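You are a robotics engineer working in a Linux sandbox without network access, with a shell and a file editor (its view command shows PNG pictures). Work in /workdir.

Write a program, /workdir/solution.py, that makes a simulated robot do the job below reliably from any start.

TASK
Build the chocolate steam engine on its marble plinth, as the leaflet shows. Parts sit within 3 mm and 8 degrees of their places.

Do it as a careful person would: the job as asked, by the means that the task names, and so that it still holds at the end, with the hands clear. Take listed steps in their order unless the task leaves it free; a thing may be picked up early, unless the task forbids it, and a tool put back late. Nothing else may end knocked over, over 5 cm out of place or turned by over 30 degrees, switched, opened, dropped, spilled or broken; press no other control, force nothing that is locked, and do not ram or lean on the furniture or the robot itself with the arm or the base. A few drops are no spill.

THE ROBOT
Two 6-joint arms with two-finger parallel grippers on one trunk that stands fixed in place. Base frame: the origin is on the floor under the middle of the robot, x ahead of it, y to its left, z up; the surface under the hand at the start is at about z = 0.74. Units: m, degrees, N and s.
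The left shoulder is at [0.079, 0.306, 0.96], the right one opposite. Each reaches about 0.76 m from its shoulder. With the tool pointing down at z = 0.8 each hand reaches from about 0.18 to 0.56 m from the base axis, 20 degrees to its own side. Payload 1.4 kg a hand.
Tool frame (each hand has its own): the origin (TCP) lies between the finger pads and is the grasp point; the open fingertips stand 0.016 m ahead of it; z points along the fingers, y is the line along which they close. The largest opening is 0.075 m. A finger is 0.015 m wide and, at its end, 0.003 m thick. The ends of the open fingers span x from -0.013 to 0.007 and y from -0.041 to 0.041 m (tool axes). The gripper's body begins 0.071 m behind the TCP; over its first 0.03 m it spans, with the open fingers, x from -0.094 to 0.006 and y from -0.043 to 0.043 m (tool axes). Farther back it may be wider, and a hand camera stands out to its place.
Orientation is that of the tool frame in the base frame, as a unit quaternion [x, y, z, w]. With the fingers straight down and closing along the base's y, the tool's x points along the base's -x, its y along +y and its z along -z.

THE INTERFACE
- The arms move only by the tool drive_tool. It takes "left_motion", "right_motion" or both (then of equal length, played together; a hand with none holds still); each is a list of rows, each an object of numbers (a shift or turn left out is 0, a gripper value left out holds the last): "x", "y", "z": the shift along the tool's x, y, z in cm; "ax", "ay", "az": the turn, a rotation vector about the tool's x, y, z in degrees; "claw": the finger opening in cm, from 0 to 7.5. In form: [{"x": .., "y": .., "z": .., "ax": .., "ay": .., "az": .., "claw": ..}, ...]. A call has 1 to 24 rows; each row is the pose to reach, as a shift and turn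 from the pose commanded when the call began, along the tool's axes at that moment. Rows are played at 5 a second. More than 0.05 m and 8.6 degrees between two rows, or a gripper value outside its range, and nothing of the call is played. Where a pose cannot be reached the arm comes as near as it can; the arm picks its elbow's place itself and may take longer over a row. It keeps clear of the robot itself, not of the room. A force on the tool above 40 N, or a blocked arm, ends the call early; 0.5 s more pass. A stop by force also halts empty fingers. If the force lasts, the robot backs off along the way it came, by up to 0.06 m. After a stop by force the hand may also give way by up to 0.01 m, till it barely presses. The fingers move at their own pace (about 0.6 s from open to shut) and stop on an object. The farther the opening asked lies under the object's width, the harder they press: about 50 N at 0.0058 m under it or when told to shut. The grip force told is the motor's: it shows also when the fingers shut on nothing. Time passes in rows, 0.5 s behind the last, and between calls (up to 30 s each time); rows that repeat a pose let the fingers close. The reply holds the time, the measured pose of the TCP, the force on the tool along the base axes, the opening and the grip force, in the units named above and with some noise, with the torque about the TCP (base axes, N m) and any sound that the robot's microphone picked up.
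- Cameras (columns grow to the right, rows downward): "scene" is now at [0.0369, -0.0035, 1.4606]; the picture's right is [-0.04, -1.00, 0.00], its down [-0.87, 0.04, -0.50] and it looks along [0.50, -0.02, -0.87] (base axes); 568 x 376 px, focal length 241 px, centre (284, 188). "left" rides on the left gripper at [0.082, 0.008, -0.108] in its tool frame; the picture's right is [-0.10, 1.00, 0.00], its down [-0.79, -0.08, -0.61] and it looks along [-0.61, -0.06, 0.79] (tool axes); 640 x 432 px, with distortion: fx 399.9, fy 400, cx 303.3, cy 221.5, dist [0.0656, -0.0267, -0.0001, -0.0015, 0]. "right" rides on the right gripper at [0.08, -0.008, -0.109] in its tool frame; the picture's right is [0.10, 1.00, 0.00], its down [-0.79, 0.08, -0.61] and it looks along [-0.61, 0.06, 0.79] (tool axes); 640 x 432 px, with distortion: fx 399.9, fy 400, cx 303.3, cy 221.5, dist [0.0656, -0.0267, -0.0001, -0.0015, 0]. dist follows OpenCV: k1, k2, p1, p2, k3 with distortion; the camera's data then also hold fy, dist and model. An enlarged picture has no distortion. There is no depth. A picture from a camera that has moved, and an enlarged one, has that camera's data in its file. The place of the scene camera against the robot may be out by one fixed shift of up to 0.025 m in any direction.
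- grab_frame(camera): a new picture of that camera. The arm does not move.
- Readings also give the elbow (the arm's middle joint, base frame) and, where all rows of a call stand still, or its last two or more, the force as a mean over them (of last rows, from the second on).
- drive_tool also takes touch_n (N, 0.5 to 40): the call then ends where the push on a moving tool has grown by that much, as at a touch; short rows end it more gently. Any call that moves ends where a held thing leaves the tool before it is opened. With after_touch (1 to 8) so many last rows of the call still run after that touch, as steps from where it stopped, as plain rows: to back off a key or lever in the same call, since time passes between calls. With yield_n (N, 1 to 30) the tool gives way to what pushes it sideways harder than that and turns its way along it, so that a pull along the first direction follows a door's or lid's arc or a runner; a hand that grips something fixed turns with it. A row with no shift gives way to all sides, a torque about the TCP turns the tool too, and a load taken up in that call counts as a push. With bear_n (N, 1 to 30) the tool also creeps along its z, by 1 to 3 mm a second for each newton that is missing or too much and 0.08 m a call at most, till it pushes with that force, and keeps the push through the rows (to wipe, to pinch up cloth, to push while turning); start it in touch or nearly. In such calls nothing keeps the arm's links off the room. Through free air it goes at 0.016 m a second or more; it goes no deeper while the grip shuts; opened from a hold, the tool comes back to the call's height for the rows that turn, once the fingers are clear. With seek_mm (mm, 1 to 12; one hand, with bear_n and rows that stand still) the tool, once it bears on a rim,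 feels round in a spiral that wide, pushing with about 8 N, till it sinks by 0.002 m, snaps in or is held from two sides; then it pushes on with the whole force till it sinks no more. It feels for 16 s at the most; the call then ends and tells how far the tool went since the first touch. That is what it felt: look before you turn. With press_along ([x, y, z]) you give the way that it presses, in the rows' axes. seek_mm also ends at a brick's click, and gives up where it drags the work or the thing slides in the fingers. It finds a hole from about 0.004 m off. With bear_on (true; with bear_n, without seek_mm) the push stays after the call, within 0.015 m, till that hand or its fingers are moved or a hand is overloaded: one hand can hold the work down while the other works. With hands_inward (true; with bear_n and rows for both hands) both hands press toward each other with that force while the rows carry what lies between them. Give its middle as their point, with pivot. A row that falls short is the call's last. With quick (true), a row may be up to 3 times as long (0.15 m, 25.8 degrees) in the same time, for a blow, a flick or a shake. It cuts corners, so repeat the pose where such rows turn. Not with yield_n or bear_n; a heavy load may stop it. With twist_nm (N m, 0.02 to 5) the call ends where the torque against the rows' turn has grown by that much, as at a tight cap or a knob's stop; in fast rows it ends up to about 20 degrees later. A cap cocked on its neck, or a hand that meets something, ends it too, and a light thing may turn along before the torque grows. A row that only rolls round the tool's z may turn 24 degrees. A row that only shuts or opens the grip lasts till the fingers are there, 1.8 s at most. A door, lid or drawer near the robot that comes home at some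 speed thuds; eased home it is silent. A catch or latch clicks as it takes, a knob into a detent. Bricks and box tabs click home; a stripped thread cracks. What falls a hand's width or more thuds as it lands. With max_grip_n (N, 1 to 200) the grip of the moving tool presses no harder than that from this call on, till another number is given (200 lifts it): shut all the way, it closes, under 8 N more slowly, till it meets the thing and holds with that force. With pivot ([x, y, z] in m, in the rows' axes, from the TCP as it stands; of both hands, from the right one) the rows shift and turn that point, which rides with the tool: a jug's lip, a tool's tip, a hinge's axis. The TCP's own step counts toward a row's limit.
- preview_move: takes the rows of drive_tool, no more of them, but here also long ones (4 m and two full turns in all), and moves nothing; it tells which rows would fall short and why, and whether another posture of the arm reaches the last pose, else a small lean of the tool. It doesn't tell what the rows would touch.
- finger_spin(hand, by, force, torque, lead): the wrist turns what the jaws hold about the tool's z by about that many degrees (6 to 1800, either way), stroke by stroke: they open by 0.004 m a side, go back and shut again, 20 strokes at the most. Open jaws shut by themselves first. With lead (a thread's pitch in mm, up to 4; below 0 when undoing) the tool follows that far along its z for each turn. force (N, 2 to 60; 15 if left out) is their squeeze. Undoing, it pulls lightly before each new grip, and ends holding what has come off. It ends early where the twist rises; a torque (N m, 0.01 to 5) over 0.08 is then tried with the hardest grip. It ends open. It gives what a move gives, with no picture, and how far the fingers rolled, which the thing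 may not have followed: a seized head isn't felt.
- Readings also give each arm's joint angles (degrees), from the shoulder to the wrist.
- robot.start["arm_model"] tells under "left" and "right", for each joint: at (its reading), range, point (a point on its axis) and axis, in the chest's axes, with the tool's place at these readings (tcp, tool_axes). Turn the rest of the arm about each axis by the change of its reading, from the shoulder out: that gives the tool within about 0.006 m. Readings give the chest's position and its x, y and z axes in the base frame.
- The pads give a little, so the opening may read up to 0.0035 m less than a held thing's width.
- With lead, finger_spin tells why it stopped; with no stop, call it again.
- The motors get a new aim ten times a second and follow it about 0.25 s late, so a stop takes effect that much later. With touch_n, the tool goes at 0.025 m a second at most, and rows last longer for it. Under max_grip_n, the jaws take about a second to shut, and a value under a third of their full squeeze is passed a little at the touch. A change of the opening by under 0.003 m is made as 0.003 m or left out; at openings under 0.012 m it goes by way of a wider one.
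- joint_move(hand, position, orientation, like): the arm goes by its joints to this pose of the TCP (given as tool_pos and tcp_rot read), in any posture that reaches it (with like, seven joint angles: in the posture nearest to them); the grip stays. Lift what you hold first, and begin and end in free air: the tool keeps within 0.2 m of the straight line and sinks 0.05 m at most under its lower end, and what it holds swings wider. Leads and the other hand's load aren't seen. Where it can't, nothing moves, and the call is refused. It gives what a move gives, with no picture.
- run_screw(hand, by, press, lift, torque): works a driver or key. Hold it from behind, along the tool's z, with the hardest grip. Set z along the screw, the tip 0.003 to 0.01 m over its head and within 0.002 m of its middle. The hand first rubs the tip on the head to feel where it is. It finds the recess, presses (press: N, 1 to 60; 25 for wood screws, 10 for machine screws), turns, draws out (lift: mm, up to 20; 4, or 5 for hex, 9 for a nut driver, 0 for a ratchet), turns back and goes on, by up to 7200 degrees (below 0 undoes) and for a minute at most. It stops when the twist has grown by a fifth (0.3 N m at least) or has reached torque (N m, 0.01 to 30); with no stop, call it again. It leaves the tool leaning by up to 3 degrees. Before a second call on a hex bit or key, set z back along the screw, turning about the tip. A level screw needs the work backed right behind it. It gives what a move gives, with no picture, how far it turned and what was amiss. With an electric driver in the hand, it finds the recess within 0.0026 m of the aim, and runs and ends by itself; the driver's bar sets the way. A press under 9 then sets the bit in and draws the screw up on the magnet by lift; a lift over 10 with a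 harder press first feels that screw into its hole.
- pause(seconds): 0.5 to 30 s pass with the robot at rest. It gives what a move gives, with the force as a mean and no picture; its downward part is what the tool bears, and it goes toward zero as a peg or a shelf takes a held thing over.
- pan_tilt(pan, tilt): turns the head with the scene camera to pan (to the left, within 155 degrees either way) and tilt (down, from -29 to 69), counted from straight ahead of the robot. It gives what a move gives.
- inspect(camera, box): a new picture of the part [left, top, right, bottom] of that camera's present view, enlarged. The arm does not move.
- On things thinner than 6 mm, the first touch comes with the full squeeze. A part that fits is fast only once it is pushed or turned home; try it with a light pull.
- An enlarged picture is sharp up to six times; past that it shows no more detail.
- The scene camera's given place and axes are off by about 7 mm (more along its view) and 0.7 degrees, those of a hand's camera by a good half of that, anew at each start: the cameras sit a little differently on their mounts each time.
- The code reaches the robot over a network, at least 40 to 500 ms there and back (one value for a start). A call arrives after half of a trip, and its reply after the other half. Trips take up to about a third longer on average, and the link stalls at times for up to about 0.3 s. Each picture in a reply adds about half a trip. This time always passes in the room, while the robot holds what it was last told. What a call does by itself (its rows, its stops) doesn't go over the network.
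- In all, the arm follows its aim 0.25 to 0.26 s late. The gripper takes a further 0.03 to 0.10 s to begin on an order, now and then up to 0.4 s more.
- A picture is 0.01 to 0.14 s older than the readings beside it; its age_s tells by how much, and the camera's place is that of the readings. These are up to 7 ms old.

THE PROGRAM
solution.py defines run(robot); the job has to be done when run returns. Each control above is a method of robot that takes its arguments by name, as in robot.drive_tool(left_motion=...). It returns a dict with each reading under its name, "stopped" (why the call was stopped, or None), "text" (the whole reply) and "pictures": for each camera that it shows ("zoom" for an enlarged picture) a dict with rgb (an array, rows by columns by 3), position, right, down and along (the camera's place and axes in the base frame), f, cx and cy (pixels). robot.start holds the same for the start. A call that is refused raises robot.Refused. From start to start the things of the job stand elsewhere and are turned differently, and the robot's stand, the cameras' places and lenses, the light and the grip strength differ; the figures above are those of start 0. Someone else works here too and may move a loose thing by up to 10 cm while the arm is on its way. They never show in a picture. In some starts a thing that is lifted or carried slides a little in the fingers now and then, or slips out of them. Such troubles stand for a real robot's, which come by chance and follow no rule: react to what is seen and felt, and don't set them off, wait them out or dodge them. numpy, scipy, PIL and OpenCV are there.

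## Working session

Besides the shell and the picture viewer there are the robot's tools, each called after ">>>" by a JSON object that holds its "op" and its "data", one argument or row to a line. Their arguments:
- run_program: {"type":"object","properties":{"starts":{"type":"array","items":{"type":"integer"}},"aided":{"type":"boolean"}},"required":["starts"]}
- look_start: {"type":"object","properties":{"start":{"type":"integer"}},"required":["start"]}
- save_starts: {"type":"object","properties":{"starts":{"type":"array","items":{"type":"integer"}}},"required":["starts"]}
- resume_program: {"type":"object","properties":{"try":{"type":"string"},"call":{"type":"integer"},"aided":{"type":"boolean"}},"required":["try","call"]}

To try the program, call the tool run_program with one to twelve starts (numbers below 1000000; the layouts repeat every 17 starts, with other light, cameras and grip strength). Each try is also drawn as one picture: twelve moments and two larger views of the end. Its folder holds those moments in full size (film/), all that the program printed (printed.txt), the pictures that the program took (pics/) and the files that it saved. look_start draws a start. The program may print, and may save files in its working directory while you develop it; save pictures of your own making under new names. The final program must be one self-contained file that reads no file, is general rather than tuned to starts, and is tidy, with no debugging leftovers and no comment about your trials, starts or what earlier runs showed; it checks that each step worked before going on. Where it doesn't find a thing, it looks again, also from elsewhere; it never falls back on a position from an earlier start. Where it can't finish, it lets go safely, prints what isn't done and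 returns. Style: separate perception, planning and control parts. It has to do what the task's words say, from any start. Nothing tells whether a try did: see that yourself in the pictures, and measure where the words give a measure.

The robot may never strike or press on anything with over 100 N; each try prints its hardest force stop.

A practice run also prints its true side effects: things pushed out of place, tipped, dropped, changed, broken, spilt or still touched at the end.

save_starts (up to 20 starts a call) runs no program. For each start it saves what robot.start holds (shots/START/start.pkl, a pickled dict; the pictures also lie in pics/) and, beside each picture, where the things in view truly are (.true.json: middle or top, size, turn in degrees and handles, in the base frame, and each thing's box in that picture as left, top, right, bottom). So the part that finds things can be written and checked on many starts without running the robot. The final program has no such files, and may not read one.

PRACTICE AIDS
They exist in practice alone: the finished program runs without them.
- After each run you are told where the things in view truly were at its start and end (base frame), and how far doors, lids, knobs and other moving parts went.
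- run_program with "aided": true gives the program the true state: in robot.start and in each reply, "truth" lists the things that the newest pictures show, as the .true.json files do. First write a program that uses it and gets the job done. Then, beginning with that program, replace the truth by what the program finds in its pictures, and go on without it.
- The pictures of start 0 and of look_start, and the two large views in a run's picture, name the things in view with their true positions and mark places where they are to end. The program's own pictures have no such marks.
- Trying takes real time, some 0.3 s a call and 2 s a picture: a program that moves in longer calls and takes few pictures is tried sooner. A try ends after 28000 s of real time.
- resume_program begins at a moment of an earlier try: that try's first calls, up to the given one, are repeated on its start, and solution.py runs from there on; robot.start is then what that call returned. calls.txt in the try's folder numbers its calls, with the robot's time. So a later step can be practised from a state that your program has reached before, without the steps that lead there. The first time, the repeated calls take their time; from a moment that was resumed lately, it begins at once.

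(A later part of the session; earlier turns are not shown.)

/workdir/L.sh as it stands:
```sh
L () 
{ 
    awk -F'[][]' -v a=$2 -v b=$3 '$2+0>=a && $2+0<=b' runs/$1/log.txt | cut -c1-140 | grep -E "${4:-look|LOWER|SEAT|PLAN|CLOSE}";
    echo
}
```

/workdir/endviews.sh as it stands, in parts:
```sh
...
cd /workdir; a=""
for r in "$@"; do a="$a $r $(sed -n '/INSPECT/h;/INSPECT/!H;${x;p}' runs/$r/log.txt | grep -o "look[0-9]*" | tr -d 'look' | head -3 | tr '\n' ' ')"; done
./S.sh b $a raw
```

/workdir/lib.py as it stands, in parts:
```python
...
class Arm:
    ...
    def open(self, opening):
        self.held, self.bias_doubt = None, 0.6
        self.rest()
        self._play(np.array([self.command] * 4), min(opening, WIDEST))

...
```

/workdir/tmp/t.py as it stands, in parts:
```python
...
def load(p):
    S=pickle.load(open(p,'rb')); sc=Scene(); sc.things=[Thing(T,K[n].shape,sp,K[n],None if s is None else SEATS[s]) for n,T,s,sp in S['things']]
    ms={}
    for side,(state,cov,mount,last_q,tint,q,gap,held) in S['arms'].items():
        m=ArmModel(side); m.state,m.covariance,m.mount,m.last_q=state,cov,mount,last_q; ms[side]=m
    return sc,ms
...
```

```bash
cd /workdir && cat exp/dbg.py; cat exp/few.py; cat exp/resume.py
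```

```text
# ---- development add-on: logging and overlays
import time, pickle, traceback
_T0=time.process_time(); _LOG=open('log.txt','w'); _REC=open('looks.pkl','wb'); _N=[0]; _B=[None]; _CALLS=[0]
np.set_printoptions(precision=1,suppress=True,linewidth=200)
_U=np.r_[[1e3]*3,[1/DEG]*3]
def log(*a):
    print(f'[{_CALLS[0]:4d}]',*[' '.join(str(x).split()).replace('[ ','[').replace(' ]',']') for x in a],file=_LOG,flush=True)
def dump_things(things): return [(t.kind.name,t.pose,SEATS.index(t.seat) if t.seat else None,t.spread) for t in things]
def dump_held(a): return a.held and (a.held.kind.name,a.held.pose,a.held_gap)
def dump_state(b): return dict(things=dump_things(b.scene.things),arms={s:(a.model.state.copy(),a.model.covariance.copy(),a.model.mount,a.model.last_q,a.tint,a.q,a.gap,dump_held(a)) for s,a in b.arms.items()},head=b.watcher.head.camera and b.watcher.head.camera.pose,failures=list(b.failures),active=b.active and b.active.side)
def wrap(cls,name):
    def deco(f):
        old=getattr(cls,name); setattr(cls,name,lambda *a,**k:f(old,*a,**k))
    return deco
def record(view,**k):
    _N[0]+=1; cv2.imwrite(f'look{_N[0]:03d}.jpg',np.clip(view.raw+.5,0,255).astype(np.uint8)[...,::-1],[cv2.IMWRITE_JPEG_QUALITY,96,cv2.IMWRITE_JPEG_SAMPLING_FACTOR,cv2.IMWRITE_JPEG_SAMPLING_FACTOR_444])
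    pickle.dump(dict(n=_N[0],f=view.f,centre=view.middle+.5,tint=view.table_colour[:2],prior=view.prior,camera=view.camera.pose,things=dump_things(_B[0].scene.things),**k),_REC); _REC.flush()
@wrap(View,'__init__')
def _(old,self,rgb,*a): old(self,rgb,*a); self.raw=rgb; self.prior=(self.camera.pose,self.camera.spread)
@wrap(Builder,'__init__')
def _(old,self,robot): old(self,robot); _B[0]=self
@wrap(Rig,'call')
def _(old,self,control,**k):
    _CALLS[0]+=1; g0={s:self.readings[s+'_finger_gap'] for s in SIDES}; r=old(self,control,**k)
    for s in SIDES:
        if _B[0] and _B[0].arms[s].held and abs(self.readings[s+'_finger_gap']-g0[s])>.35*MM: log('GAPCHANGE',control,round(g0[s]*1e3,1),round(self.readings[s+'_finger_gap']*1e3,1),self.readings[s+'_grasp_force'])
    if r.get('stopped') or 'as far as' in r.get('text',''): log('STOP',r.get('stopped'),[l for l in r['text'].split('\n') if 'as far' in l])
    for l in r.get('text','').split('\n'):
        if 'sound' in l.lower() or 'heard' in l.lower(): log('SOUND',l)
    return r
@wrap(Trouble,'__init__')
def _(old,self,*a): old(self,*a); a and log('TROUBLE',*a)
_lh=locate_held; _lb=locate_body; _H=[None]
def locate_body(*a,**k): r=_lb(*a,**k); _H[0]=(round(r[0],2),r[1]); return r
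@wrap(Watcher,'look')
def _(old,self,arm,*a,**k):
    before=arm.tool; g=dump_held(arm); T=dump_things(self.scene.things); view,fit=old(self,arm,*a,**k)
    record(view,before=T,held0=g,held=dump_held(arm),gap=arm.gap,mount=arm.model.mount,side=arm.side,q=arm.q)
    d=pose_step(inv(before)@arm.tool)*_U
    s=' '.join(f'{t.kind.name[:4]}:{fit.support(t)[0]:.2f}/{fit.support(t)[1]}' for t in fit.edges if fit.support(t)[1]>25 and fit.support(t)[0]<.55) if fit else 'NO FIT'
    h=f'held {_H[0][0]:.2f}/{_H[0][1]} {pose_step(arm.held.pose@inv(g[1]))*_U}' if arm.held and g else ''
    log(f' look{_N[0]} d={np.linalg.norm(d[:3]):.1f}mm {np.linalg.norm(d[3:]):.1f}deg sup {fit.overall_support(fit.edges)[0] if fit else 0:.2f}',s,h); return view,fit
@wrap(Head,'view')
def _(old,self): v=old(self); self.last=v; return v
@wrap(Watcher,'survey')
def _(old,self,*a):
    old(self,*a); record(self.head.last); log(f'SURVEY{_N[0]} missing',[k.name for k in self.scene.missing(FIXTURES+PARTS)])
@wrap(Watcher,'measure_hand')
def _(old,self,arm): r=old(self,arm); log('mount',r,pose_step(inv(nominal_mount(arm.side))@arm.model.mount)*_U); return r
def _F(a): return np.array(a._read("ft_force")).round()
@wrap(Arm,'settle')
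def _(old,self,goal,across,up,point=PAD,*a,**k):
    n=_CALLS[0]; m0=self.miss(goal,point); r=old(self,goal,across,up,point,*a,**k); m=self.miss(goal,point)
    if _CALLS[0]>n: log(f'settle {r} n={_CALLS[0]-n} to {m[0]*1e3} {m[1]/DEG:.1f}')
    return r
@wrap(Arm,'travel')
def _(old,self,goal,*a,**k):
    old(self,goal,*a,**k); m=self.miss(self.model.tool(goal)); log(f'travel {self.side[0]} q={(goal/DEG).round().astype(int)} miss {m[0]*1e3} {m[1]/DEG:.1f}')
def tstr(T):
    ax=T[:3,2]; return f'({T[0,3]*1e3:.0f},{T[1,3]*1e3:.0f},{T[2,3]*1e3:.0f}) {np.arccos(np.clip(abs(ax[2]),0,1))/DEG:.0f}{"v" if ax[2]<0 else "^"} yaw{np.arctan2(T[1,0],T[0,0])/DEG:.0f}'
@wrap(TransferPlanner,'plan')
def _(old,self,in_hand=None):
    t0=time.process_time(); p=old(self,in_hand)
    log(f'PLAN {self.kind.name} {"in hand" if in_hand else tstr(self.thing.pose)} ->',p and f'{p.side[0]} cost {p.cost:.1f}/{p.taking_cost:.0f} w{p.grasp.width*1e3:.0f} {"seat%d"%SEATS.index(p.seat) if p.seat else "table"} {tstr(p.goal@p.grasp.tool)}'+('' if in_hand else f' from {tstr(p.taking(self.thing))}'),f'{time.process_time()-t0:.0f}s'); return p
@wrap(Arm,'close')
def _(old,self,*a): T=self.tool; r=old(self,*a); log(f'CLOSE gap {self.gap*1e3:.1f} F {self._read("grasp_force")} moved {pose_step(inv(T)@self.tool)[:3]*1e3}'); return r
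@wrap(Arm,'line')
def _(old,self,goal,*a,**k):
    old(self,goal,*a,**k); m=self.miss(goal); log(f'line miss {m[0]*1e3} {m[1]/DEG:.1f} F={_F(self)}')
@wrap(Arm,'bear')
def _(old,self,load):
    T=self.tool; old(self,load)
    if load<0 or pose_gap(T,self.tool)[0]>1*MM: log(f'PRESS {load} went {(self.tool-T)[:3,3]*1e3} F={_F(self)}')
@wrap(Scene,'relocate_engine')
def _(old,self,v): r=old(self,v); log(f'ENGINE moved {r*1e3:.1f}'); return r
@wrap(Scene,'forget_unseen')
def _(old,self,v): T=list(self.things); old(self,v); log('FORGOT',[t.kind.name for t in T if t not in self.things])
@wrap(Watcher,'identify')
def _(old,self,arm,t):
    T=t.pose; n=_N[0]; old(self,arm,t); o,a=t.kind.misfit(t.pose,T); log(f'identified {t.kind.name} {o*1e3} {a/DEG:.1f} views {_N[0]-n}')
@wrap(Builder,'lower')
def _(old,self,arm,goal,entry):
    r=old(self,arm,goal,entry); o,a=arm.held.kind.misfit(arm.tool@arm.held.pose,goal()); log(f'LOWERED {r} {self.scene.first(PLINTH).pose[:3,:3].T@o*1e3} {a/DEG:.1f}'); return r
_js=judge_seating
def judge_seating(view,scene,t,seat):
    r=_js(view,scene,t,seat); place=scene.seat_pose(seat)
    if r[0]<1: log('  verdict',t.kind.name,r[0],_H[0],r[1] is not None and _B[0].scene.first(PLINTH).pose[:3,:3].T@t.kind.misfit(r[1],place)[0]*1e3,r[1] is not None and round(t.kind.misfit(r[1],place)[1]/DEG))
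    return r
@wrap(Builder,'straighten')
def _(old,self,t):
    P=self.scene.first(PLINTH).pose[:3,:3].T; log('STRAIGHTEN',t.kind.name,P@self.scene.drift(t)*1e3,round(self.scene.aside(t)*1e3,1)); old(self,t); log('STRAIGHTENED',t.kind.name,P@self.scene.drift(t)*1e3,round(self.scene.aside(t)*1e3,1))
@wrap(TransferPlanner,'plan_slide')
def _(old,self,*a): p=old(self,*a); log('SLIDE',self.kind.name,p and f'{p.side} cost {p.cost:.1f} w{p.grasp.width*1e3:.0f} {tstr(p.taking(self.thing))}'); return p
@wrap(Watcher,'sits')
def _(old,self,arm,t,seat,*a):
    try: return old(self,arm,t,seat,*a)
    finally: o,a=t.kind.misfit(t.pose,self.scene.seat_pose(seat)); log(f'SEATED {t.seat is not None} {t.kind.name} {self.scene.first(PLINTH).pose[:3,:3].T@o*1e3} {a/DEG:.1f}')
@wrap(Watcher,'inspect_engine')
def _(old,self,arm): log('INSPECT'); old(self,arm)
@wrap(Builder,'advance')
def _(old,self):
    pickle.dump(dump_state(self),open(f'state{_CALLS[0]:04d}.pkl','wb')); old(self)
_bs=better_site
def better_site(scene,models):
    t0=time.process_time(); p=_bs(scene,models); P=scene.first(PLINTH).pose
    log('SITE',p and f'{p.side} cost {p.cost:.1f} w{p.grasp.width*1e3:.0f} {(p.goal-P)[:2,3]*1e3} {pose_step(inv(P)@p.goal)[5]/DEG:.0f}',f'{time.process_time()-t0:.0f}s'); return p
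_ds=dragging_stroke
def dragging_stroke(model,thing,others):
    r=_ds(model,thing,others); log('STROKE',thing.kind.name,tstr(thing.pose),f'r {np.linalg.norm((thing.centre-ARM_BASE[model.side]-model.state[model.SHIFT])[:2])*1e3:.0f}',r and f'{tstr(r[0])} tip {(apply(r[0],FINGERTIP)-thing.centre)*1e3} q {model.joints(r[0])[0]/DEG} pull {r[1]*1e3}'); return r
_wd=way_down
def way_down(tool,balls,obstacles,lowest):
    r=_wd(tool,balls,obstacles,lowest)
    if r[1]>lowest+7*MM: log('NARROW',r[0]*1e3,round(r[1]*1e3),round(lowest*1e3))
    return r
@wrap(Watcher,'look_at_engine')
def _(old,self,arm,f):
    r=old(self,arm,f)
    if r[1]<100: log('  engine edges',r[1])
    return r
_run=run
def run(robot):
    try: _run(robot)
    except BaseException: traceback.print_exc(); log('CRASH',traceback.format_exc())
    sc=_B[0].scene; log('DRIFTS',*[f'{t.kind.name[:3]} {sc.aside(t)*1e3:.1f}' for t in filter(None,map(sc.occupant,SEATS))])
    log('END open',[s.kind.name for s in SEATS if not _B[0].scene.occupant(s)],f'cpu {time.process_time()-_T0:.0f}')
def _guard(old,self,*a):
    try: return old(self,*a)
    except Trouble: raise
    except Exception: log('CRASH',traceback.format_exc()); raise
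wrap(Builder,'advance')(_guard); wrap(Builder,'recover')(_guard)
@wrap(Scene,'fence')
def _(old,self,v): old(self,v); log('FENCE',[np.abs(b.corners[:,1]).min().round(2) for b in self.bounds[1:]])
@wrap(TransferPlanner,'plan_shift')
def _(old,self,*a): p=old(self,*a); log('SLIDE',self.kind.name,p and f'{p.side} cost {p.cost:.1f} w{p.grasp.width*1e3:.0f}+{p.grasp.spare*1e3:.0f} {tstr(p.taking(self.thing))}'); return p
@wrap(Arm,'open')
def _(old,self,o): T=self.tool; old(self,o); log(f'OPEN {o*1e3:.1f} gap {self.gap*1e3:.1f} moved {(self.tool-T)[:3,3]*1e3}')
@wrap(Arm,'close')
def _(old,self,f,*a): f<5 and log(f'FROM gap {self.gap*1e3:.1f}'); return old(self,f,*a)
@wrap(Watcher,'look_into')
def _(old,self,arm,seat,s): r=old(self,arm,seat,s); log('LOOKINTO',seat.kind.name,r); return r
# ---- comparison with the truth, in aided runs only (never fed back)
_KEY={'plinth':'plinth','wheelset':'wheelset','footplate':'footplate','boiler':'boiler','funnel':'funnel','steam dome':'steam dome','sand dome':'sand dome','cab':'chocolate cab','roof':'roof','bunker':'bunker','truffle':'truffle','lamp':'lamp'}
def _truth():
    t=_B[0].watcher.head.rig.readings.get('truth'); return (t['things'] if isinstance(t,dict) else t) or []
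def _true(kind,near): 
    c=[t for t in _truth() if _KEY[kind.name] in t['name']]; return min(c,key=lambda t:np.linalg.norm(np.array(t['centre'])-near),default=None)
def true_offset(seat,believed):
    sc=_B[0].scene; car=sc.first(seat.carrier); a=_true(car.kind,car.centre)
    if not a: return ''
    off=np.array(a['centre'])-car.centre; want=apply(sc.seat_pose(seat),seat.kind.shape.centre); b=_true(seat.kind,believed+off)
    if not b: return ''
    R=sc.first(PLINTH).pose[:3,:3].T
    return f"TRUE {seat.kind.name} {R@(np.array(b['centre'])-off-want)*1e3} t{b['tilt']} believed {R@(believed-want)*1e3}"
_SEAT=[None]
@wrap(Builder,'fit')
def _(old,self,arm,seat,g): _SEAT[0]=seat; return old(self,arm,seat,g)
@wrap(Builder,'lower')
def _(old,self,arm,goal,entry):
    r=old(self,arm,goal,entry)
    if _truth(): log('HELD',true_offset(_SEAT[0],apply(arm.tool,arm.held.centre)))
    return r
@wrap(Watcher,'sits')
def _(old,self,arm,t,seat,*a):
    r=old(self,arm,t,seat,*a)
    if _truth(): log('LEFT',true_offset(seat,t.centre))
    return r
MOST_TROUBLES = 12
# ---- development add-on: go on from a saved state
Rig.frame_size=lambda self,c: np.array((568,376) if c=='scene' else (640,432))
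_K={k.name:k for k in FIXTURES+PARTS}
@wrap(Builder,'__init__')
def _(old,self,robot):
    robot.start=dict(robot.pause(seconds=0.5)); old(self,robot)
    S=min((pickle.load(open(p,'rb')) for p in open('/workdir/tmp/resume.txt').read().split()),key=lambda S:sum(np.abs(S['arms'][k][5]-self.arms[k].q).sum() for k in SIDES))
    self.scene.things=[Thing(T,_K[n].shape,sp,_K[n],None if s is None else SEATS[s]) for n,T,s,sp in S['things']]
    for side,(state,cov,mount,last_q,tint,q,gap,held) in S['arms'].items():
        a=self.arms[side]; m=a.model; m.state,m.covariance,m.mount,m.last_q,m.mount_measured,a.tint,a.bias_doubt=state,cov,mount,last_q,True,tint,0.9
        a.command_known=False; a.regain_command()
        if held: a.hold(Held(held[1],_K[held[0]].shape,kind=_K[held[0]],anchor=held[1],width=max(held[2]+MM,20*MM*(held[0]=='truffle'))))
    self.failures,self.active,self.uncalibrated,self.sited=S['failures'],self.arms.get(S['active']),[],True
    if self.active: self.origin=self.active.tool@self.active.held.pose if self.active.held else None
    Watcher.measure_hand=lambda *a:True
    rec=Builder.recover; first=[1]
    Builder.recover=lambda s,t: first.pop() if first else rec(s,t)
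    self.inspected=not self.scene.missing(self.watcher.not_in_hand())
```

```bash
cd /workdir && . ./L.sh; L 060_start122 790 900 "." | cut -c1-170; sed -n 822,838p runs/060_start122/calls.txt | cut -c1-260
```

```text
[ 791] look146 d=0.2mm 0.1deg sup 0.97  held 0.98/85 [0.1 0.2 0.3 0.4 -0.7 -0.]
[ 791] PLAN truffle in hand -> r cost 8.0/0 w20 table (439,15,760) 0v yaw120 3s
[ 794] travel r q=[34 57 61 61 0 94] miss [0.3 0.6 -0.4] 0.2
[ 797] look147 d=0.7mm 0.8deg sup 0.80  held 0.93/85 [0. 0. 0. 0. -0.1 0.]
[ 798] line miss [-0.4 0.4 0.1] 0.3 F=[0. -0. -0.]
[ 801] look148 d=1.1mm 0.3deg sup 0.73  held 0.92/85 [-0. 0. -0. 0. -0. -0.]
[ 802] line miss [1.9 0.8 1.1] 0.4 F=[-2. -1. 1.]
[ 805] look149 d=0.2mm 0.2deg sup 0.74  held 0.82/85 [-0. -0. 0. -0.1 0. -0.]
[ 806] line miss [0.8 1. -0.4] 0.4 F=[-0. -1. 1.]
[ 808] OPEN 29.0 gap 28.8 moved [-1.4 -1. -1.6]
[ 809] line miss [0.1 0.4 0.5] 0.3 F=[-2. 0. -0.]
[ 812] look150 d=1.1mm 0.6deg sup 0.92  
[ 812] identified truffle [-1.5 -0.1 -0.7] 1.9 views 1
[ 812] PLAN truffle (438,15,739) 2^ yaw-180 -> l cost 4.4/1 w20 seat11 (478,141,854) 0v yaw143 from (438,13,764) 2v yaw45 1s
[ 813] travel r q=[-38 -30 90 80 0 0] miss [-0.4 0.2 -0.3] 0.7
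[ 815] travel l q=[-43 55 62 63 0 89] miss [1.5 0.5 -0.4] 0.2
[ 818] look151 d=1.3mm 0.2deg sup 0.68  
[ 818] identified truffle [0.1 0.6 -0.] 1.4 views 1
[ 819] line miss [-0.7 0.5 -2.1] 0.2 F=[1. -1. -0.]
[ 820] settle True n=1 to [0.9 0.3 0.8] 0.3
[ 823] look152 d=0.9mm 0.2deg sup 0.67  
[ 824] line miss [1.1 -0.4 0.2] 0.1 F=[-0. 0. 1.]
[ 825] settle True n=1 to [0. 0.3 0.1] 0.4
[ 828] look153 d=0.1mm 0.0deg sup 0.00 NO FIT 
[ 828] FROM gap 30.0
[ 830] STOP stopped in row 2 (left hand): the held thing left the tool; the commanded pose is now the measured one []
[ 830] TROUBLE the left arm was stopped: stopped in row 2 (left hand): the held thing left the tool; the commanded pose is now the measured 
[ 831] line miss [0.1 -1.7 1.8] 0.3 F=[0. 0. -0.]
[ 834] travel l q=[38 -30 90 80 0 0] miss [0.7 1. -1.2] 0.1
[ 842] ENGINE moved 0.0
[ 842] FORGOT ['truffle']
[ 842] SURVEY154 missing ['truffle']
[ 842] INSPECT
[ 843] travel l q=[-36 10 97 63 12 47] miss [0. -1. 0.2] 0.3
[ 846] look155 d=0.8mm 0.3deg sup 0.86 sand:0.49/81 
[ 849] look156 d=0.1mm 0.0deg sup 0.85 sand:0.49/81 
[ 849] verdict funnel 0.7367218311341297 (0.76, 135) [-0.1 -0.2 0.] 0
[ 849] verdict steam dome 0.9332194708750546 (0.84, 67) [0.2 0.5 -0.] 0
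[ 849] verdict sand dome 0.1 (0.5, 81) False False
[ 849] verdict truffle 0.3182826605598848 (0.61, 43) [-1. -0.7 -0.] 0
[ 850] travel l q=[-24 23 78 78 -1 -77] miss [-1.2 0.6 0.1] 0.1
[ 853] look157 d=2.2mm 0.2deg sup 0.80  
[ 856] look158 d=0.1mm 0.0deg sup 0.80  
[ 856] verdict cab 0.36001044000118454 (0.61, 133) [-0.3 0.1 0.1] 0
[ 856] verdict lamp 0.0 (0.83, 14) False False
[ 856] verdict sand dome 0.557456098816148 (0.69, 81) [0.2 -0.1 0.] 0
[ 856] verdict truffle 0.0 (0.56, 4) False False
[ 857] travel l q=[-14 -16 131 37 -13 -40] miss [-0.3 0.9 -1.3] 0.2
[ 860] look159 d=1.1mm 0.3deg sup 0.87 sand:0.49/59 
[ 863] look160 d=0.3mm 0.0deg sup 0.87 sand:0.49/59 
[ 863] verdict cab 0.6334325563357189 (0.79, 130) [0.2 0.2 0.] 1
[ 863] verdict lamp 0.0 (0.0, 0) False False
[ 863] verdict sand dome 0.1 (0.46, 58) False False
[ 863] verdict truffle 0.0 (0.44, 18) False False
[ 866] look161 d=0.3mm 0.1deg sup 0.85 sand:0.49/60 
[ 866] verdict truffle 0.0 (0.0, 11) False False
[ 868] travel l q=[-25 19 94 50 0 98] miss [0.3 0.4 0.8] 0.3
[ 871] look162 d=2.4mm 0.3deg sup 0.78 truf:0.28/72 
[ 871] verdict truffle -0.5 (0.23, 65) False False
[ 871] SEATED False truffle [-0.3 0.1 -0.] 0.1
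[ 871] LOOKINTO truffle False
[ 874] look163 d=0.1mm 0.0deg sup 0.79 cab:0.54/163 truf:0.42/80 
[ 874] SEATED True sand dome [0.4 -0.2 0.] 0.2
[ 877] look164 d=0.1mm 0.0deg sup 0.81 cab:0.54/163 
[ 877] verdict truffle 0.1 (0.53, 89) False False
[ 879] travel l q=[-8 28 82 61 -13 -54] miss [0.3 -0.2 0.1] 0.2
[ 882] look165 d=1.6mm 0.3deg sup 0.87 boar:0.27/55 
[ 882] verdict truffle 0.4649711464834391 (0.68, 51) [-0.7 -0.9 -0.] 0
[ 882] SEATED True truffle [-0.7 -0.9 -0.] 0.1
[ 884] travel l q=[6 10 137 29 -45 97] miss [0.3 -0.6 0.] 0.3
[ 887] look166 d=1.2mm 0.2deg sup 0.82 whee:0.50/155 
[ 888] travel l q=[0 29 87 78 -1 -3] miss [-0.2 0.8 0.] 0.3
[ 891] look167 d=1.4mm 0.4deg sup 0.89  
[ 892] travel l q=[34 20 98 61 0 57] miss [1.1 -0.2 -0.9] 0.2
[ 895] look168 d=1.4mm 0.1deg sup 0.87  
[ 896] travel l q=[-6 58 47 57 -26 -24] miss [-0.5 1.6 0.2] 0.2
[ 899] look169 d=2.3mm 0.4deg sup 0.84  

822 1095.4 s inspect
823 1095.5 s inspect
824 1098.0 s drive_tool
825 1099.4 s drive_tool
826 1100.5 s pause
827 1100.6 s inspect
828 1100.7 s inspect
829 1102.1 s drive_tool
830 1103.7 s drive_tool
831 1105.8 s drive_tool
832 1106.6 s joint_move
833 1110.6 s drive_tool
834 1114.2 s drive_tool
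835 1115.3 s pause
836 1115.4 s grab_frame
837 1115.6 s inspect
838 1115.7 s inspect
```

```bash
cd /workdir && . ./L.sh; L 060_start121 770 830 "." | cut -c1-170; sed -n 786,796p runs/060_start121/calls.txt | cut -c1-260;  L 060_start121 1300 1330 "." | cut -c1-170
```

```text
[ 771] travel r q=[-17 76 35 57 27 82] miss [0.2 -1.4 -0.5] 0.3
[ 774] look135 d=2.6mm 0.7deg sup 0.97  
[ 774] identified truffle [1.1 -1.3 -1.6] 1.5 views 1
[ 775] line miss [-1. 0.6 -0.9] 0.4 F=[0. 0. 0.]
[ 778] look136 d=0.4mm 0.2deg sup 0.96  
[ 779] line miss [0.7 0.1 -1.4] 0.7 F=[-1. -1. 2.]
[ 782] settle False n=3 to [-0.3 0.6 -1.7] 0.2
[ 785] look137 d=0.2mm 0.1deg sup 0.96  
[ 789] settle False n=4 to [-1.3 0.4 -2.] 0.7
[ 789] FROM gap 33.1
[ 791] STOP stopped in row 2 (right hand): the held thing left the tool; the commanded pose is now the measured one []
[ 791] TROUBLE the right arm was stopped: stopped in row 2 (right hand): the held thing left the tool; the commanded pose is now the measure
[ 793] line miss [2.9 -1.9 6.8] 1.0 F=[1. -0. -0.]
[ 795] travel r q=[-38 -30 90 80 0 0] miss [1.9 1.4 0.8] 0.4
[ 803] ENGINE moved 0.0
[ 803] FORGOT ['truffle']
[ 803] SURVEY138 missing ['truffle']
[ 803] INSPECT
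[ 804] travel l q=[-22 21 85 59 -3 -88] miss [-1.8 1.3 -1.3] 0.4
[ 807] look139 d=1.6mm 0.4deg sup 0.93  
[ 810] look140 d=0.2mm 0.0deg sup 0.93  
[ 810] verdict lamp 0.0 (0.0, 0) False False
[ 810] verdict funnel 0.9841524879522654 (0.84, 156) [-0.9 -0.2 0.] 0
[ 812] travel l q=[-23 24 80 63 -6 105] miss [0.9 0.5 1.4] 0.2
[ 815] look141 d=0.5mm 0.4deg sup 0.86  
[ 818] look142 d=0.2mm 0.0deg sup 0.85  
[ 818] verdict lamp 0.0 (0.0, 0) False False
[ 820] travel l q=[-12 -5 139 5 -18 -71] miss [-0.8 -0.5 -0.9] 0.4
[ 823] look143 d=3.4mm 0.2deg sup 0.94  
[ 826] look144 d=0.2mm 0.0deg sup 0.94  
[ 826] verdict lamp 0.0 (0.91, 8) False False
[ 829] look145 d=0.1mm 0.0deg sup 0.93  
[ 829] verdict truffle -0.5 (0.2, 24) False False
[ 829] SEATED False truffle [0. -0. -0.] 0.0
[ 829] LOOKINTO truffle False

786 1069.8 s drive_tool
787 1071.3 s drive_tool
788 1072.7 s drive_tool
789 1074.1 s drive_tool
790 1075.1 s drive_tool
791 1077.0 s drive_tool
792 1079.0 s drive_tool
793 1080.7 s pause
794 1081.5 s joint_move
795 1086.7 s drive_tool
796 1087.8 s pause
[1301] look228 d=2.4mm 0.1deg sup 0.87  
[1302] line miss [-1.3 -0.7 -0.6] 0.3 F=[-1. 1. 1.]
[1305] look229 d=0.3mm 0.1deg sup 0.82  
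[1306] line miss [-0.9 -0.3 -1.2] 0.3 F=[1. -1. 1.]
[1307] settle True n=1 to [-0.7 -0.2 -0.9] 0.3
[1310] look230 d=1.2mm 0.1deg sup 0.85  
[1314] settle True n=4 to [0.7 0.2 0.9] 0.1
[1314] FROM gap 30.6
[1316] STOP stopped in row 2 (left hand): the held thing left the tool; the commanded pose is now the measured one []
[1316] TROUBLE the left arm was stopped: stopped in row 2 (left hand): the held thing left the tool; the commanded pose is now the measured 
[1317] line miss [1.5 -1.1 -0.] 0.6 F=[1. -0. -1.]
[1320] travel l q=[38 -30 90 80 0 0] miss [-1.8 1.5 -0.9] 0.2
[1328] ENGINE moved 0.0
[1328] FORGOT ['truffle']
[1328] SURVEY231 missing ['truffle']
[1328] INSPECT
[1329] travel l q=[-36 33 66 71 14 49] miss [0.7 1.6 1.3] 0.3
```

```bash
cd /workdir && cat tmp/t.py | head -40; ls runs/060_start122 | head -80 | tr '\n' ' '; python3 - <<'E'
import pickle,glob
for r,ns in (('060_start122',(830,900)),('060_start121',(791,900)),('060_start121',(1316,1400))):
    for p in sorted(glob.glob(f'/workdir/runs/{r}/state*.pkl')):
        n=int(p[-8:-4])
        if ns[0]<=n<=ns[1]:
            S=pickle.load(open(p,'rb')); print(r,n,{s:round(a[6]*1e3,1) for s,a in S['arms'].items()})
E
grep -n "JAW_STEP\|MOST_SQUEEZE" src/*.py
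```

```text
import sys,pickle; sys.path.insert(0,'/workdir')
from lib import *
np.set_printoptions(precision=2,suppress=True,linewidth=200)
K={k.name:k for k in FIXTURES+PARTS}
def load(p):
    S=pickle.load(open(p,'rb')); sc=Scene(); sc.things=[Thing(T,K[n].shape,sp,K[n],None if s is None else SEATS[s]) for n,T,s,sp in S['things']]
    ms={}
    for side,(state,cov,mount,last_q,tint,q,gap,held) in S['arms'].items():
        m=ArmModel(side); m.state,m.covariance,m.mount,m.last_q=state,cov,mount,last_q; ms[side]=m
    return sc,ms
if __name__=='__main__':
  sc,ms=load('runs/059_start111/state0973.pkl')
  for t in [t for t in sc.things if t.kind in(TRUFFLE,LAMP)]:
    for side in SIDES:
        m=ms[side]
        for d in(0.23,0.27,0.31):
            V=viewpoints(m,sc.obstacles,t.centre,d,3,45*MM,sc.without(t))
            print(t.kind.name,t.centre,side,d,[unit((m.tool(q)@m.mount)[:3,3]-t.centre) for q in V])
calls.txt film film.png log.txt look001.jpg look002.jpg look003.jpg look004.jpg look005.jpg look006.jpg look007.jpg look008.jpg look009.jpg look010.jpg look011.jpg look012.jpg look013.jpg look014.jpg look015.jpg look016.jpg look017.jpg look018.jpg look019.jpg look020.jpg look021.jpg look022.jpg look023.jpg look024.jpg look025.jpg look026.jpg look027.jpg look028.jpg look029.jpg look030.jpg look031.jpg look032.jpg look033.jpg look034.jpg look035.jpg look036.jpg look037.jpg look038.jpg look039.jpg look040.jpg look041.jpg look042.jpg look043.jpg look044.jpg look045.jpg look046.jpg look047.jpg look048.jpg look049.jpg look050.jpg look051.jpg look052.jpg look053.jpg look054.jpg look055.jpg look056.jpg look057.jpg look058.jpg look059.jpg look060.jpg look061.jpg look062.jpg look063.jpg look064.jpg look065.jpg look066.jpg look067.jpg look068.jpg look069.jpg look070.jpg look071.jpg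 look072.jpg look073.jpg look074.jpg look075.jpg look076.jpg 060_start122 842 {'left': 18.0, 'right': 28.8}
060_start122 882 {'left': 18.0, 'right': 28.8}
060_start121 803 {'left': 29.0, 'right': 18.2}
060_start121 844 {'left': 29.0, 'right': 18.2}
060_start121 874 {'left': 29.0, 'right': 75.0}
060_start121 1328 {'left': 18.6, 'right': 38.6}
060_start121 1361 {'left': 18.6, 'right': 38.6}
src/60_grasping.py:10:JAW_STEP, JAW_LEAD, MOST_SQUEEZE = 3 * MM, 1.35 * MM, 2.2 * MM
src/60_grasping.py:66:        return min(self.width + JAW_LEAD + JAW_STEP * round((self.spare - JAW_LEAD) / JAW_STEP), WIDEST)
src/70_control.py:197:            for gap in (opening + 2 * JAW_STEP, opening):
src/70_control.py:275:        steps = int((self.gap - width + MOST_SQUEEZE) / JAW_STEP)
src/70_control.py:277:            if self.close(force, self.gap - steps * JAW_STEP):
src/70_control.py:279:            if self.gap < width - JAW_STEP:
src/70_control.py:282:            self._play(np.array([self.command] * 2), self.gap + steps * JAW_STEP - 1 * MM, max_grip_n=FULL_GRIP_N)
```

```bash
cd /workdir && grep -A2 -E "FROM gap" runs/059_start*/log.txt runs/060_start*/log.txt | grep -E "FROM|CLOSE|STOP" | sed 's/runs\///; s/\/log.txt//' | cut -c1-110 | paste - - | awk '{$1=$1};1' | cut -c1-170 | head -90
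```

```text
059_start110:[ 817] FROM gap 30.0 059_start110-[ 820] CLOSE gap 18.6 F 2.6 moved [0.8 -0.4 -1.4]
059_start110:[ 874] FROM gap 30.5 059_start110-[ 877] CLOSE gap 18.1 F 3.6 moved [1.3 -0.8 -1.9]
059_start111:[ 734] FROM gap 30.4 059_start111-[ 737] CLOSE gap 18.2 F 4.0 moved [-2. -1.3 1.6]
059_start111:[ 791] FROM gap 30.6 059_start111-[ 794] CLOSE gap 18.9 F 1.8 moved [0.2 0.1 0.5]
059_start111:[ 837] FROM gap 30.2 059_start111-[ 840] CLOSE gap 18.6 F 2.5 moved [-0. -1.2 -1.3]
059_start111:[ 907] FROM gap 30.6 059_start111-[ 910] CLOSE gap 18.3 F 3.7 moved [1.1 1.1 0.4]
059_start112:[ 835] FROM gap 30.1 059_start112-[ 838] CLOSE gap 17.8 F 4.3 moved [1.7 -0.4 1.1]
059_start112:[ 905] FROM gap 29.7 059_start112-[ 908] CLOSE gap 19.9 F 0.0 moved [-0.3 -0.3 0.8]
059_start112:[ 909] FROM gap 24.8 059_start112-[ 912] CLOSE gap 18.5 F 2.9 moved [-0.1 0.5 0.6]
059_start112:[ 944] FROM gap 30.4 059_start112-[ 947] CLOSE gap 18.2 F 4.6 moved [-0.9 -0.9 -0.6]
059_start112:[1009] FROM gap 30.1 059_start112-[1012] CLOSE gap 17.8 F 3.4 moved [1.2 1.6 -1.6]
059_start113:[ 690] FROM gap 30.0 059_start113-[ 693] CLOSE gap 18.4 F 2.0 moved [-2.6 -2. 2.7]
059_start113:[ 743] FROM gap 30.0 059_start113-[ 746] CLOSE gap 18.1 F 4.3 moved [0.2 -0.7 -1.2]
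059_start113:[ 822] FROM gap 30.6 059_start113-[ 825] CLOSE gap 18.8 F 1.7 moved [1.2 -0.4 1.3]
059_start114:[ 578] FROM gap 29.9 059_start114-[ 581] CLOSE gap 17.7 F 4.8 moved [0.1 -0.5 -0.4]
059_start114:[ 642] FROM gap 30.7 059_start114-[ 645] CLOSE gap 19.1 F 0.9 moved [0. -2. -2.2]
059_start115:[ 731] FROM gap 30.3 059_start115-[ 734] CLOSE gap 18.6 F 2.3 moved [0.5 0.6 0.]
059_start115:[ 796] FROM gap 30.6 059_start115-[ 799] CLOSE gap 18.3 F 3.7 moved [1. 0.1 0.]
059_start115:[ 838] FROM gap 30.6 059_start115-[ 841] CLOSE gap 18.3 F 4.5 moved [-0.3 -0.9 -0.7]
059_start115:[ 907] FROM gap 30.3 059_start115-[ 910] CLOSE gap 18.0 F 4.3 moved [-0.2 -0.8 -0.9]
059_start116:[ 764] FROM gap 30.1 059_start116-[ 767] CLOSE gap 18.7 F 2.2 moved [0. 0.9 -0.2]
059_start116:[ 831] FROM gap 30.1 059_start116-[ 834] CLOSE gap 18.5 F 1.6 moved [-0.1 0.4 0.1]
059_start116:[ 889] FROM gap 30.6 059_start116-[ 892] CLOSE gap 18.7 F 0.5 moved [0.1 -1.6 1.5]
059_start116:[ 893] FROM gap 23.8 059_start116-[ 896] CLOSE gap 18.3 F 2.4 moved [0.5 -0.1 0.3]
059_start117:[ 688] FROM gap 30.3 059_start117-[ 691] CLOSE gap 18.5 F 1.3 moved [0.3 -0.5 0.3]
059_start117:[ 739] FROM gap 30.5 059_start117-[ 742] CLOSE gap 18.2 F 4.3 moved [1.4 0.5 0.6]
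059_start117:[ 800] FROM gap 24.2 059_start117-[ 803] CLOSE gap 18.7 F 2.7 moved [-1.6 -1.1 0.9]
060_start120:[ 680] FROM gap 30.4 060_start120-[ 683] CLOSE gap 18.5 F 0.7 moved [1. 1.3 1.8]
060_start120:[ 684] FROM gap 23.4 060_start120-[ 687] CLOSE gap 18.2 F 3.0 moved [1.5 2.3 3.5]
060_start120:[ 754] FROM gap 30.1 060_start120-[ 757] CLOSE gap 18.5 F 1.7 moved [-0.6 2.8 1.1]
060_start120:[ 810] FROM gap 30.4 060_start120-[ 813] CLOSE gap 18.5 F 2.3 moved [1.1 -0.1 1.3]
060_start121:[ 789] FROM gap 33.1 060_start121-[ 791] STOP stopped in row 2 (right hand): the held thing left the tool; the commanded pose is no
060_start121:[ 955] FROM gap 36.8 060_start121-[ 958] CLOSE gap 25.3 F 1.8 moved [0.7 -0.1 -0.1]
060_start121:[ 999] FROM gap 29.9 060_start121-[1002] CLOSE gap 18.4 F 2.3 moved [-0.3 -0.5 -0.2]
060_start121:[1065] FROM gap 30.4 060_start121-[1068] CLOSE gap 18.6 F 1.5 moved [0.1 -0.2 0.1]
060_start121:[1258] FROM gap 37.5 060_start121-[1261] CLOSE gap 23.7 F 4.9 moved [1. -0.8 1.]
060_start121:[1314] FROM gap 30.6 060_start121-[1316] STOP stopped in row 2 (left hand): the held thing left the tool; the commanded pose is now
060_start121:[2389] FROM gap 30.6 060_start121-[2392] CLOSE gap 18.2 F 3.7 moved [-0. -0.4 0.]
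060_start122:[ 733] FROM gap 30.3 060_start122-[ 736] CLOSE gap 18.0 F 4.3 moved [-1. 0.8 -0.7]
060_start122:[ 784] FROM gap 30.0 060_start122-[ 787] CLOSE gap 18.0 F 4.5 moved [0.1 0. -0.]
060_start122:[ 828] FROM gap 30.0 060_start122-[ 830] STOP stopped in row 2 (left hand): the held thing left the tool; the commanded pose is now
060_start123:[ 915] FROM gap 30.2 060_start123-[ 918] CLOSE gap 18.7 F 2.5 moved [-0.5 -2.3 1.4]
060_start123:[ 997] FROM gap 30.0 060_start123-[1000] CLOSE gap 18.5 F 2.0 moved [-0.1 -0.2 0.2]
060_start123:[1041] FROM gap 30.7 060_start123-[1044] CLOSE gap 19.0 F 1.3 moved [0.4 0.4 -0.2]
060_start124:[ 760] FROM gap 29.9 060_start124-[ 763] CLOSE gap 17.9 F 4.6 moved [0.1 0.3 -0.5]
060_start124:[ 814] FROM gap 29.9 060_start124-[ 817] CLOSE gap 18.4 F 2.8 moved [0.3 -1.5 1.]
060_start125:[ 628] FROM gap 30.0 060_start125-[ 631] CLOSE gap 18.9 F 3.5 moved [-0.3 -0.1 -1.1]
060_start125:[ 670] FROM gap 30.7 060_start125-[ 673] CLOSE gap 18.5 F 2.7 moved [0.5 -0.1 0.1]
060_start125:[ 725] FROM gap 30.7 060_start125-[ 728] CLOSE gap 18.1 F 3.2 moved [0. -0.3 -0.1]
```

```bash
cd /workdir && grep -E "TROUBLE|STOP|SOUND|SURVEY|FORGOT|PLAN|SEATED|SITE|ENGINE" runs/060_start119/log.txt | cut -c1-150 | awk -F'[][]' '$2+0<=760' | head -110
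```

```text
[  17] SURVEY1 missing []
[  45] SITE None 4s
[  45] PLAN wheelset (294,55,756) 0^ yaw12 -> r cost 0.0/0 w51 seat2 (490,-123,786) 0v yaw-99 from (292,54,760) 0v yaw-168 0s
[  71] PLAN wheelset in hand -> r cost 0.0/0 w51 seat2 (490,-123,787) 0v yaw-99 0s
[  95] SEATED True wheelset [-0.5 -1.1 0.1] 0.9
[  95] PLAN wheelset (571,288,764) 1^ yaw67 -> l cost 1.1/0 w51 seat0 (508,-11,786) 15v yaw-99 from (570,287,768) 1v yaw-113 1s
[ 118] PLAN wheelset in hand -> l cost 0.7/0 w51 seat0 (508,-10,787) 15v yaw-99 0s
[ 148] SEATED True wheelset [-1. -0.4 -0.] 0.5
[ 148] PLAN wheelset (340,332,757) 1^ yaw158 -> l cost 3.9/0 w51 seat1 (501,-52,794) 30v yaw81 from (341,332,770) 1v yaw158 0s
[ 167] PLAN wheelset in hand -> l cost 1.7/0 w51 seat1 (501,-52,795) 15v yaw-99 0s
[ 198] SEATED True wheelset [-0.1 0.6 0.1] 0.3
[ 198] PLAN footplate (691,378,745) 1^ yaw-7 -> l cost 5.3/3 w54 seat3 (503,-43,819) 30v yaw81 from (673,380,763) 30v yaw172 0s
[ 220] PLAN footplate in hand -> l cost 1.1/0 w54 seat3 (503,-44,818) 30v yaw81 0s
[ 251] SEATED True footplate [-0.5 -0.9 0.1] 0.4
[ 251] PLAN boiler (677,68,741) 1^ yaw153 -> l cost 6.8/1 w42 table (349,-42,762) 45v yaw120 from (676,68,763) 45v yaw152 2s
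[ 276] PLAN boiler in hand -> l cost 5.7/0 w42 table (349,-41,761) 45v yaw121 2s
[ 295] PLAN boiler (350,-41,740) 0^ yaw120 -> r cost 0.7/0 w42 seat4 (503,-34,834) 15v yaw-99 from (348,-39,764) 15v yaw120 0s
[ 316] PLAN boiler in hand -> r cost 0.2/0 w42 seat4 (503,-35,835) 15v yaw-99 0s
[ 343] SEATED True boiler [0.8 -0.1 0.1] 0.2
[ 343] PLAN bunker (519,-461,746) 0^ yaw87 -> r cost 0.4/0 w53 seat5 (486,-145,832) 0v yaw-99 from (519,-459,768) 0v yaw87 0s
[ 368] PLAN bunker in hand -> r cost 0.0/0 w54 seat5 (486,-146,834) 0v yaw-99 0s
[ 388] SEATED True bunker [0.7 -0.5 -0.] 0.4
[ 388] PLAN cab (578,-388,747) 0^ yaw86 -> r cost 0.5/0 w48 seat6 (492,-107,833) 15v yaw-99 from (578,-385,770) 15v yaw86 0s
[ 408] PLAN cab in hand -> r cost 0.1/0 w48 seat6 (492,-108,834) 16v yaw-99 0s
[ 451] SEATED True cab [0.2 -0.5 -0.] 0.7
[ 451] PLAN lamp (385,-267,740) 1^ yaw-0 -> r cost 6.1/0 w16 table (380,14,759) 0v yaw-75 from (385,-267,759) 1v yaw-90 2s
[ 462] TROUBLE the lamp is not where it was
[ 472] ENGINE moved 0.0
[ 472] FORGOT []
[ 472] SURVEY82 missing []
[ 472] PLAN lamp (383,-282,740) 0^ yaw0 -> r cost 6.1/0 w16 table (380,14,759) 0v yaw-120 from (383,-282,759) 0v yaw-180 2s
[ 483] TROUBLE the lamp is not where it was
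[ 493] ENGINE moved 0.0
[ 493] FORGOT []
[ 493] SURVEY85 missing []
[ 493] PLAN lamp (377,-279,740) 1^ yaw-0 -> r cost 6.1/0 w16 table (380,14,759) 0v yaw-30 from (377,-279,759) 1v yaw180 2s
[ 504] TROUBLE the lamp is not where it was
[ 514] ENGINE moved 0.0
[ 514] FORGOT []
[ 514] SURVEY88 missing []
[ 514] PLAN lamp (373,-278,740) 1^ yaw0 -> r cost 6.1/0 w16 table (380,14,759) 0v yaw-45 from (372,-278,759) 1v yaw165 2s
[ 525] TROUBLE the lamp is not where it was
[ 535] ENGINE moved 0.0
[ 535] FORGOT []
[ 535] SURVEY91 missing []
[ 535] PLAN lamp (371,-278,740) 1^ yaw0 -> r cost 6.1/0 w16 table (380,14,759) 0v yaw-105 from (371,-278,759) 1v yaw165 2s
[ 546] TROUBLE the lamp is not where it was
[ 556] ENGINE moved 0.0
[ 556] FORGOT []
[ 556] SURVEY94 missing []
[ 556] PLAN lamp (370,-278,740) 1^ yaw-0 -> r cost 6.1/0 w16 table (380,14,759) 0v yaw-90 from (370,-279,759) 1v yaw180 2s
[ 567] TROUBLE the lamp is not where it was
[ 577] ENGINE moved 0.0
[ 577] FORGOT []
[ 577] SURVEY97 missing []
[ 577] PLAN lamp (369,-281,740) 1^ yaw0 -> r cost 6.1/0 w16 table (380,14,759) 0v yaw-45 from (368,-281,759) 1v yaw165 2s
[ 589] TROUBLE the lamp is not where it was
[ 600] ENGINE moved 0.0
[ 600] FORGOT []
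[ 600] SURVEY100 missing []
[ 600] PLAN lamp (368,-280,740) 1^ yaw0 -> r cost 6.1/0 w16 table (380,14,759) 0v yaw-75 from (367,-280,759) 1v yaw165 2s
[ 611] TROUBLE the lamp is not where it was
[ 621] ENGINE moved 0.0
[ 621] FORGOT []
[ 621] SURVEY103 missing []
[ 621] PLAN lamp (368,-280,740) 2^ yaw0 -> r cost 6.1/0 w16 table (380,14,759) 0v yaw-45 from (367,-280,759) 2v yaw150 2s
[ 632] TROUBLE the lamp is not where it was
[ 642] ENGINE moved 0.0
[ 642] FORGOT []
[ 642] SURVEY106 missing []
[ 642] PLAN lamp (362,-279,740) 1^ yaw0 -> r cost 6.1/0 w16 table (380,14,759) 0v yaw-105 from (361,-279,759) 1v yaw165 2s
[ 653] TROUBLE the lamp is not where it was
[ 663] ENGINE moved 0.0
[ 663] FORGOT []
[ 663] SURVEY109 missing []
[ 663] PLAN lamp (360,-280,740) 0^ yaw0 -> r cost 6.1/0 w16 table (380,14,759) 0v yaw-90 from (359,-280,759) 0v yaw-180 2s
[ 674] TROUBLE the lamp is not where it was
[ 684] ENGINE moved 0.0
[ 684] FORGOT []
[ 684] SURVEY112 missing []
[ 684] PLAN lamp (359,-279,740) 1^ yaw0 -> r cost 6.1/0 w16 table (380,14,759) 0v yaw-45 from (358,-279,759) 1v yaw135 2s
[ 695] TROUBLE the lamp is not where it was
[ 705] ENGINE moved 0.0
[ 705] FORGOT []
[ 705] SURVEY115 missing []
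[ 705] PLAN lamp (348,-276,740) 1^ yaw0 -> r cost 6.1/0 w16 table (380,14,759) 0v yaw-120 from (348,-276,759) 1v yaw150 2s
[ 716] TROUBLE the lamp is not where it was
[ 726] ENGINE moved 0.0
[ 726] FORGOT []
[ 726] SURVEY118 missing []
[ 726] PLAN lamp (333,-270,740) 0^ yaw-0 -> r cost 6.1/0 w16 table (380,14,759) 0v yaw-135 from (333,-270,759) 0v yaw-105 2s
[ 727] STOP stopped in row 20 (right hand): the force on the tool passed its limit at 40 N (the readings are from after the stop); the commanded pose 
[ 727] TROUBLE the right arm was stopped: stopped in row 20 (right hand): the force on the tool passed its limit at 40 N (the readings are from after 
[ 738] ENGINE moved 0.0
[ 738] FORGOT []
[ 738] SURVEY119 missing []
[ 738] PLAN lamp (333,-270,740) 0^ yaw-0 -> r cost 6.1/0 w16 table (380,14,759) 0v yaw-135 from (333,-270,759) 0v yaw-105 2s
[ 750] TROUBLE the lamp is not where it was
```

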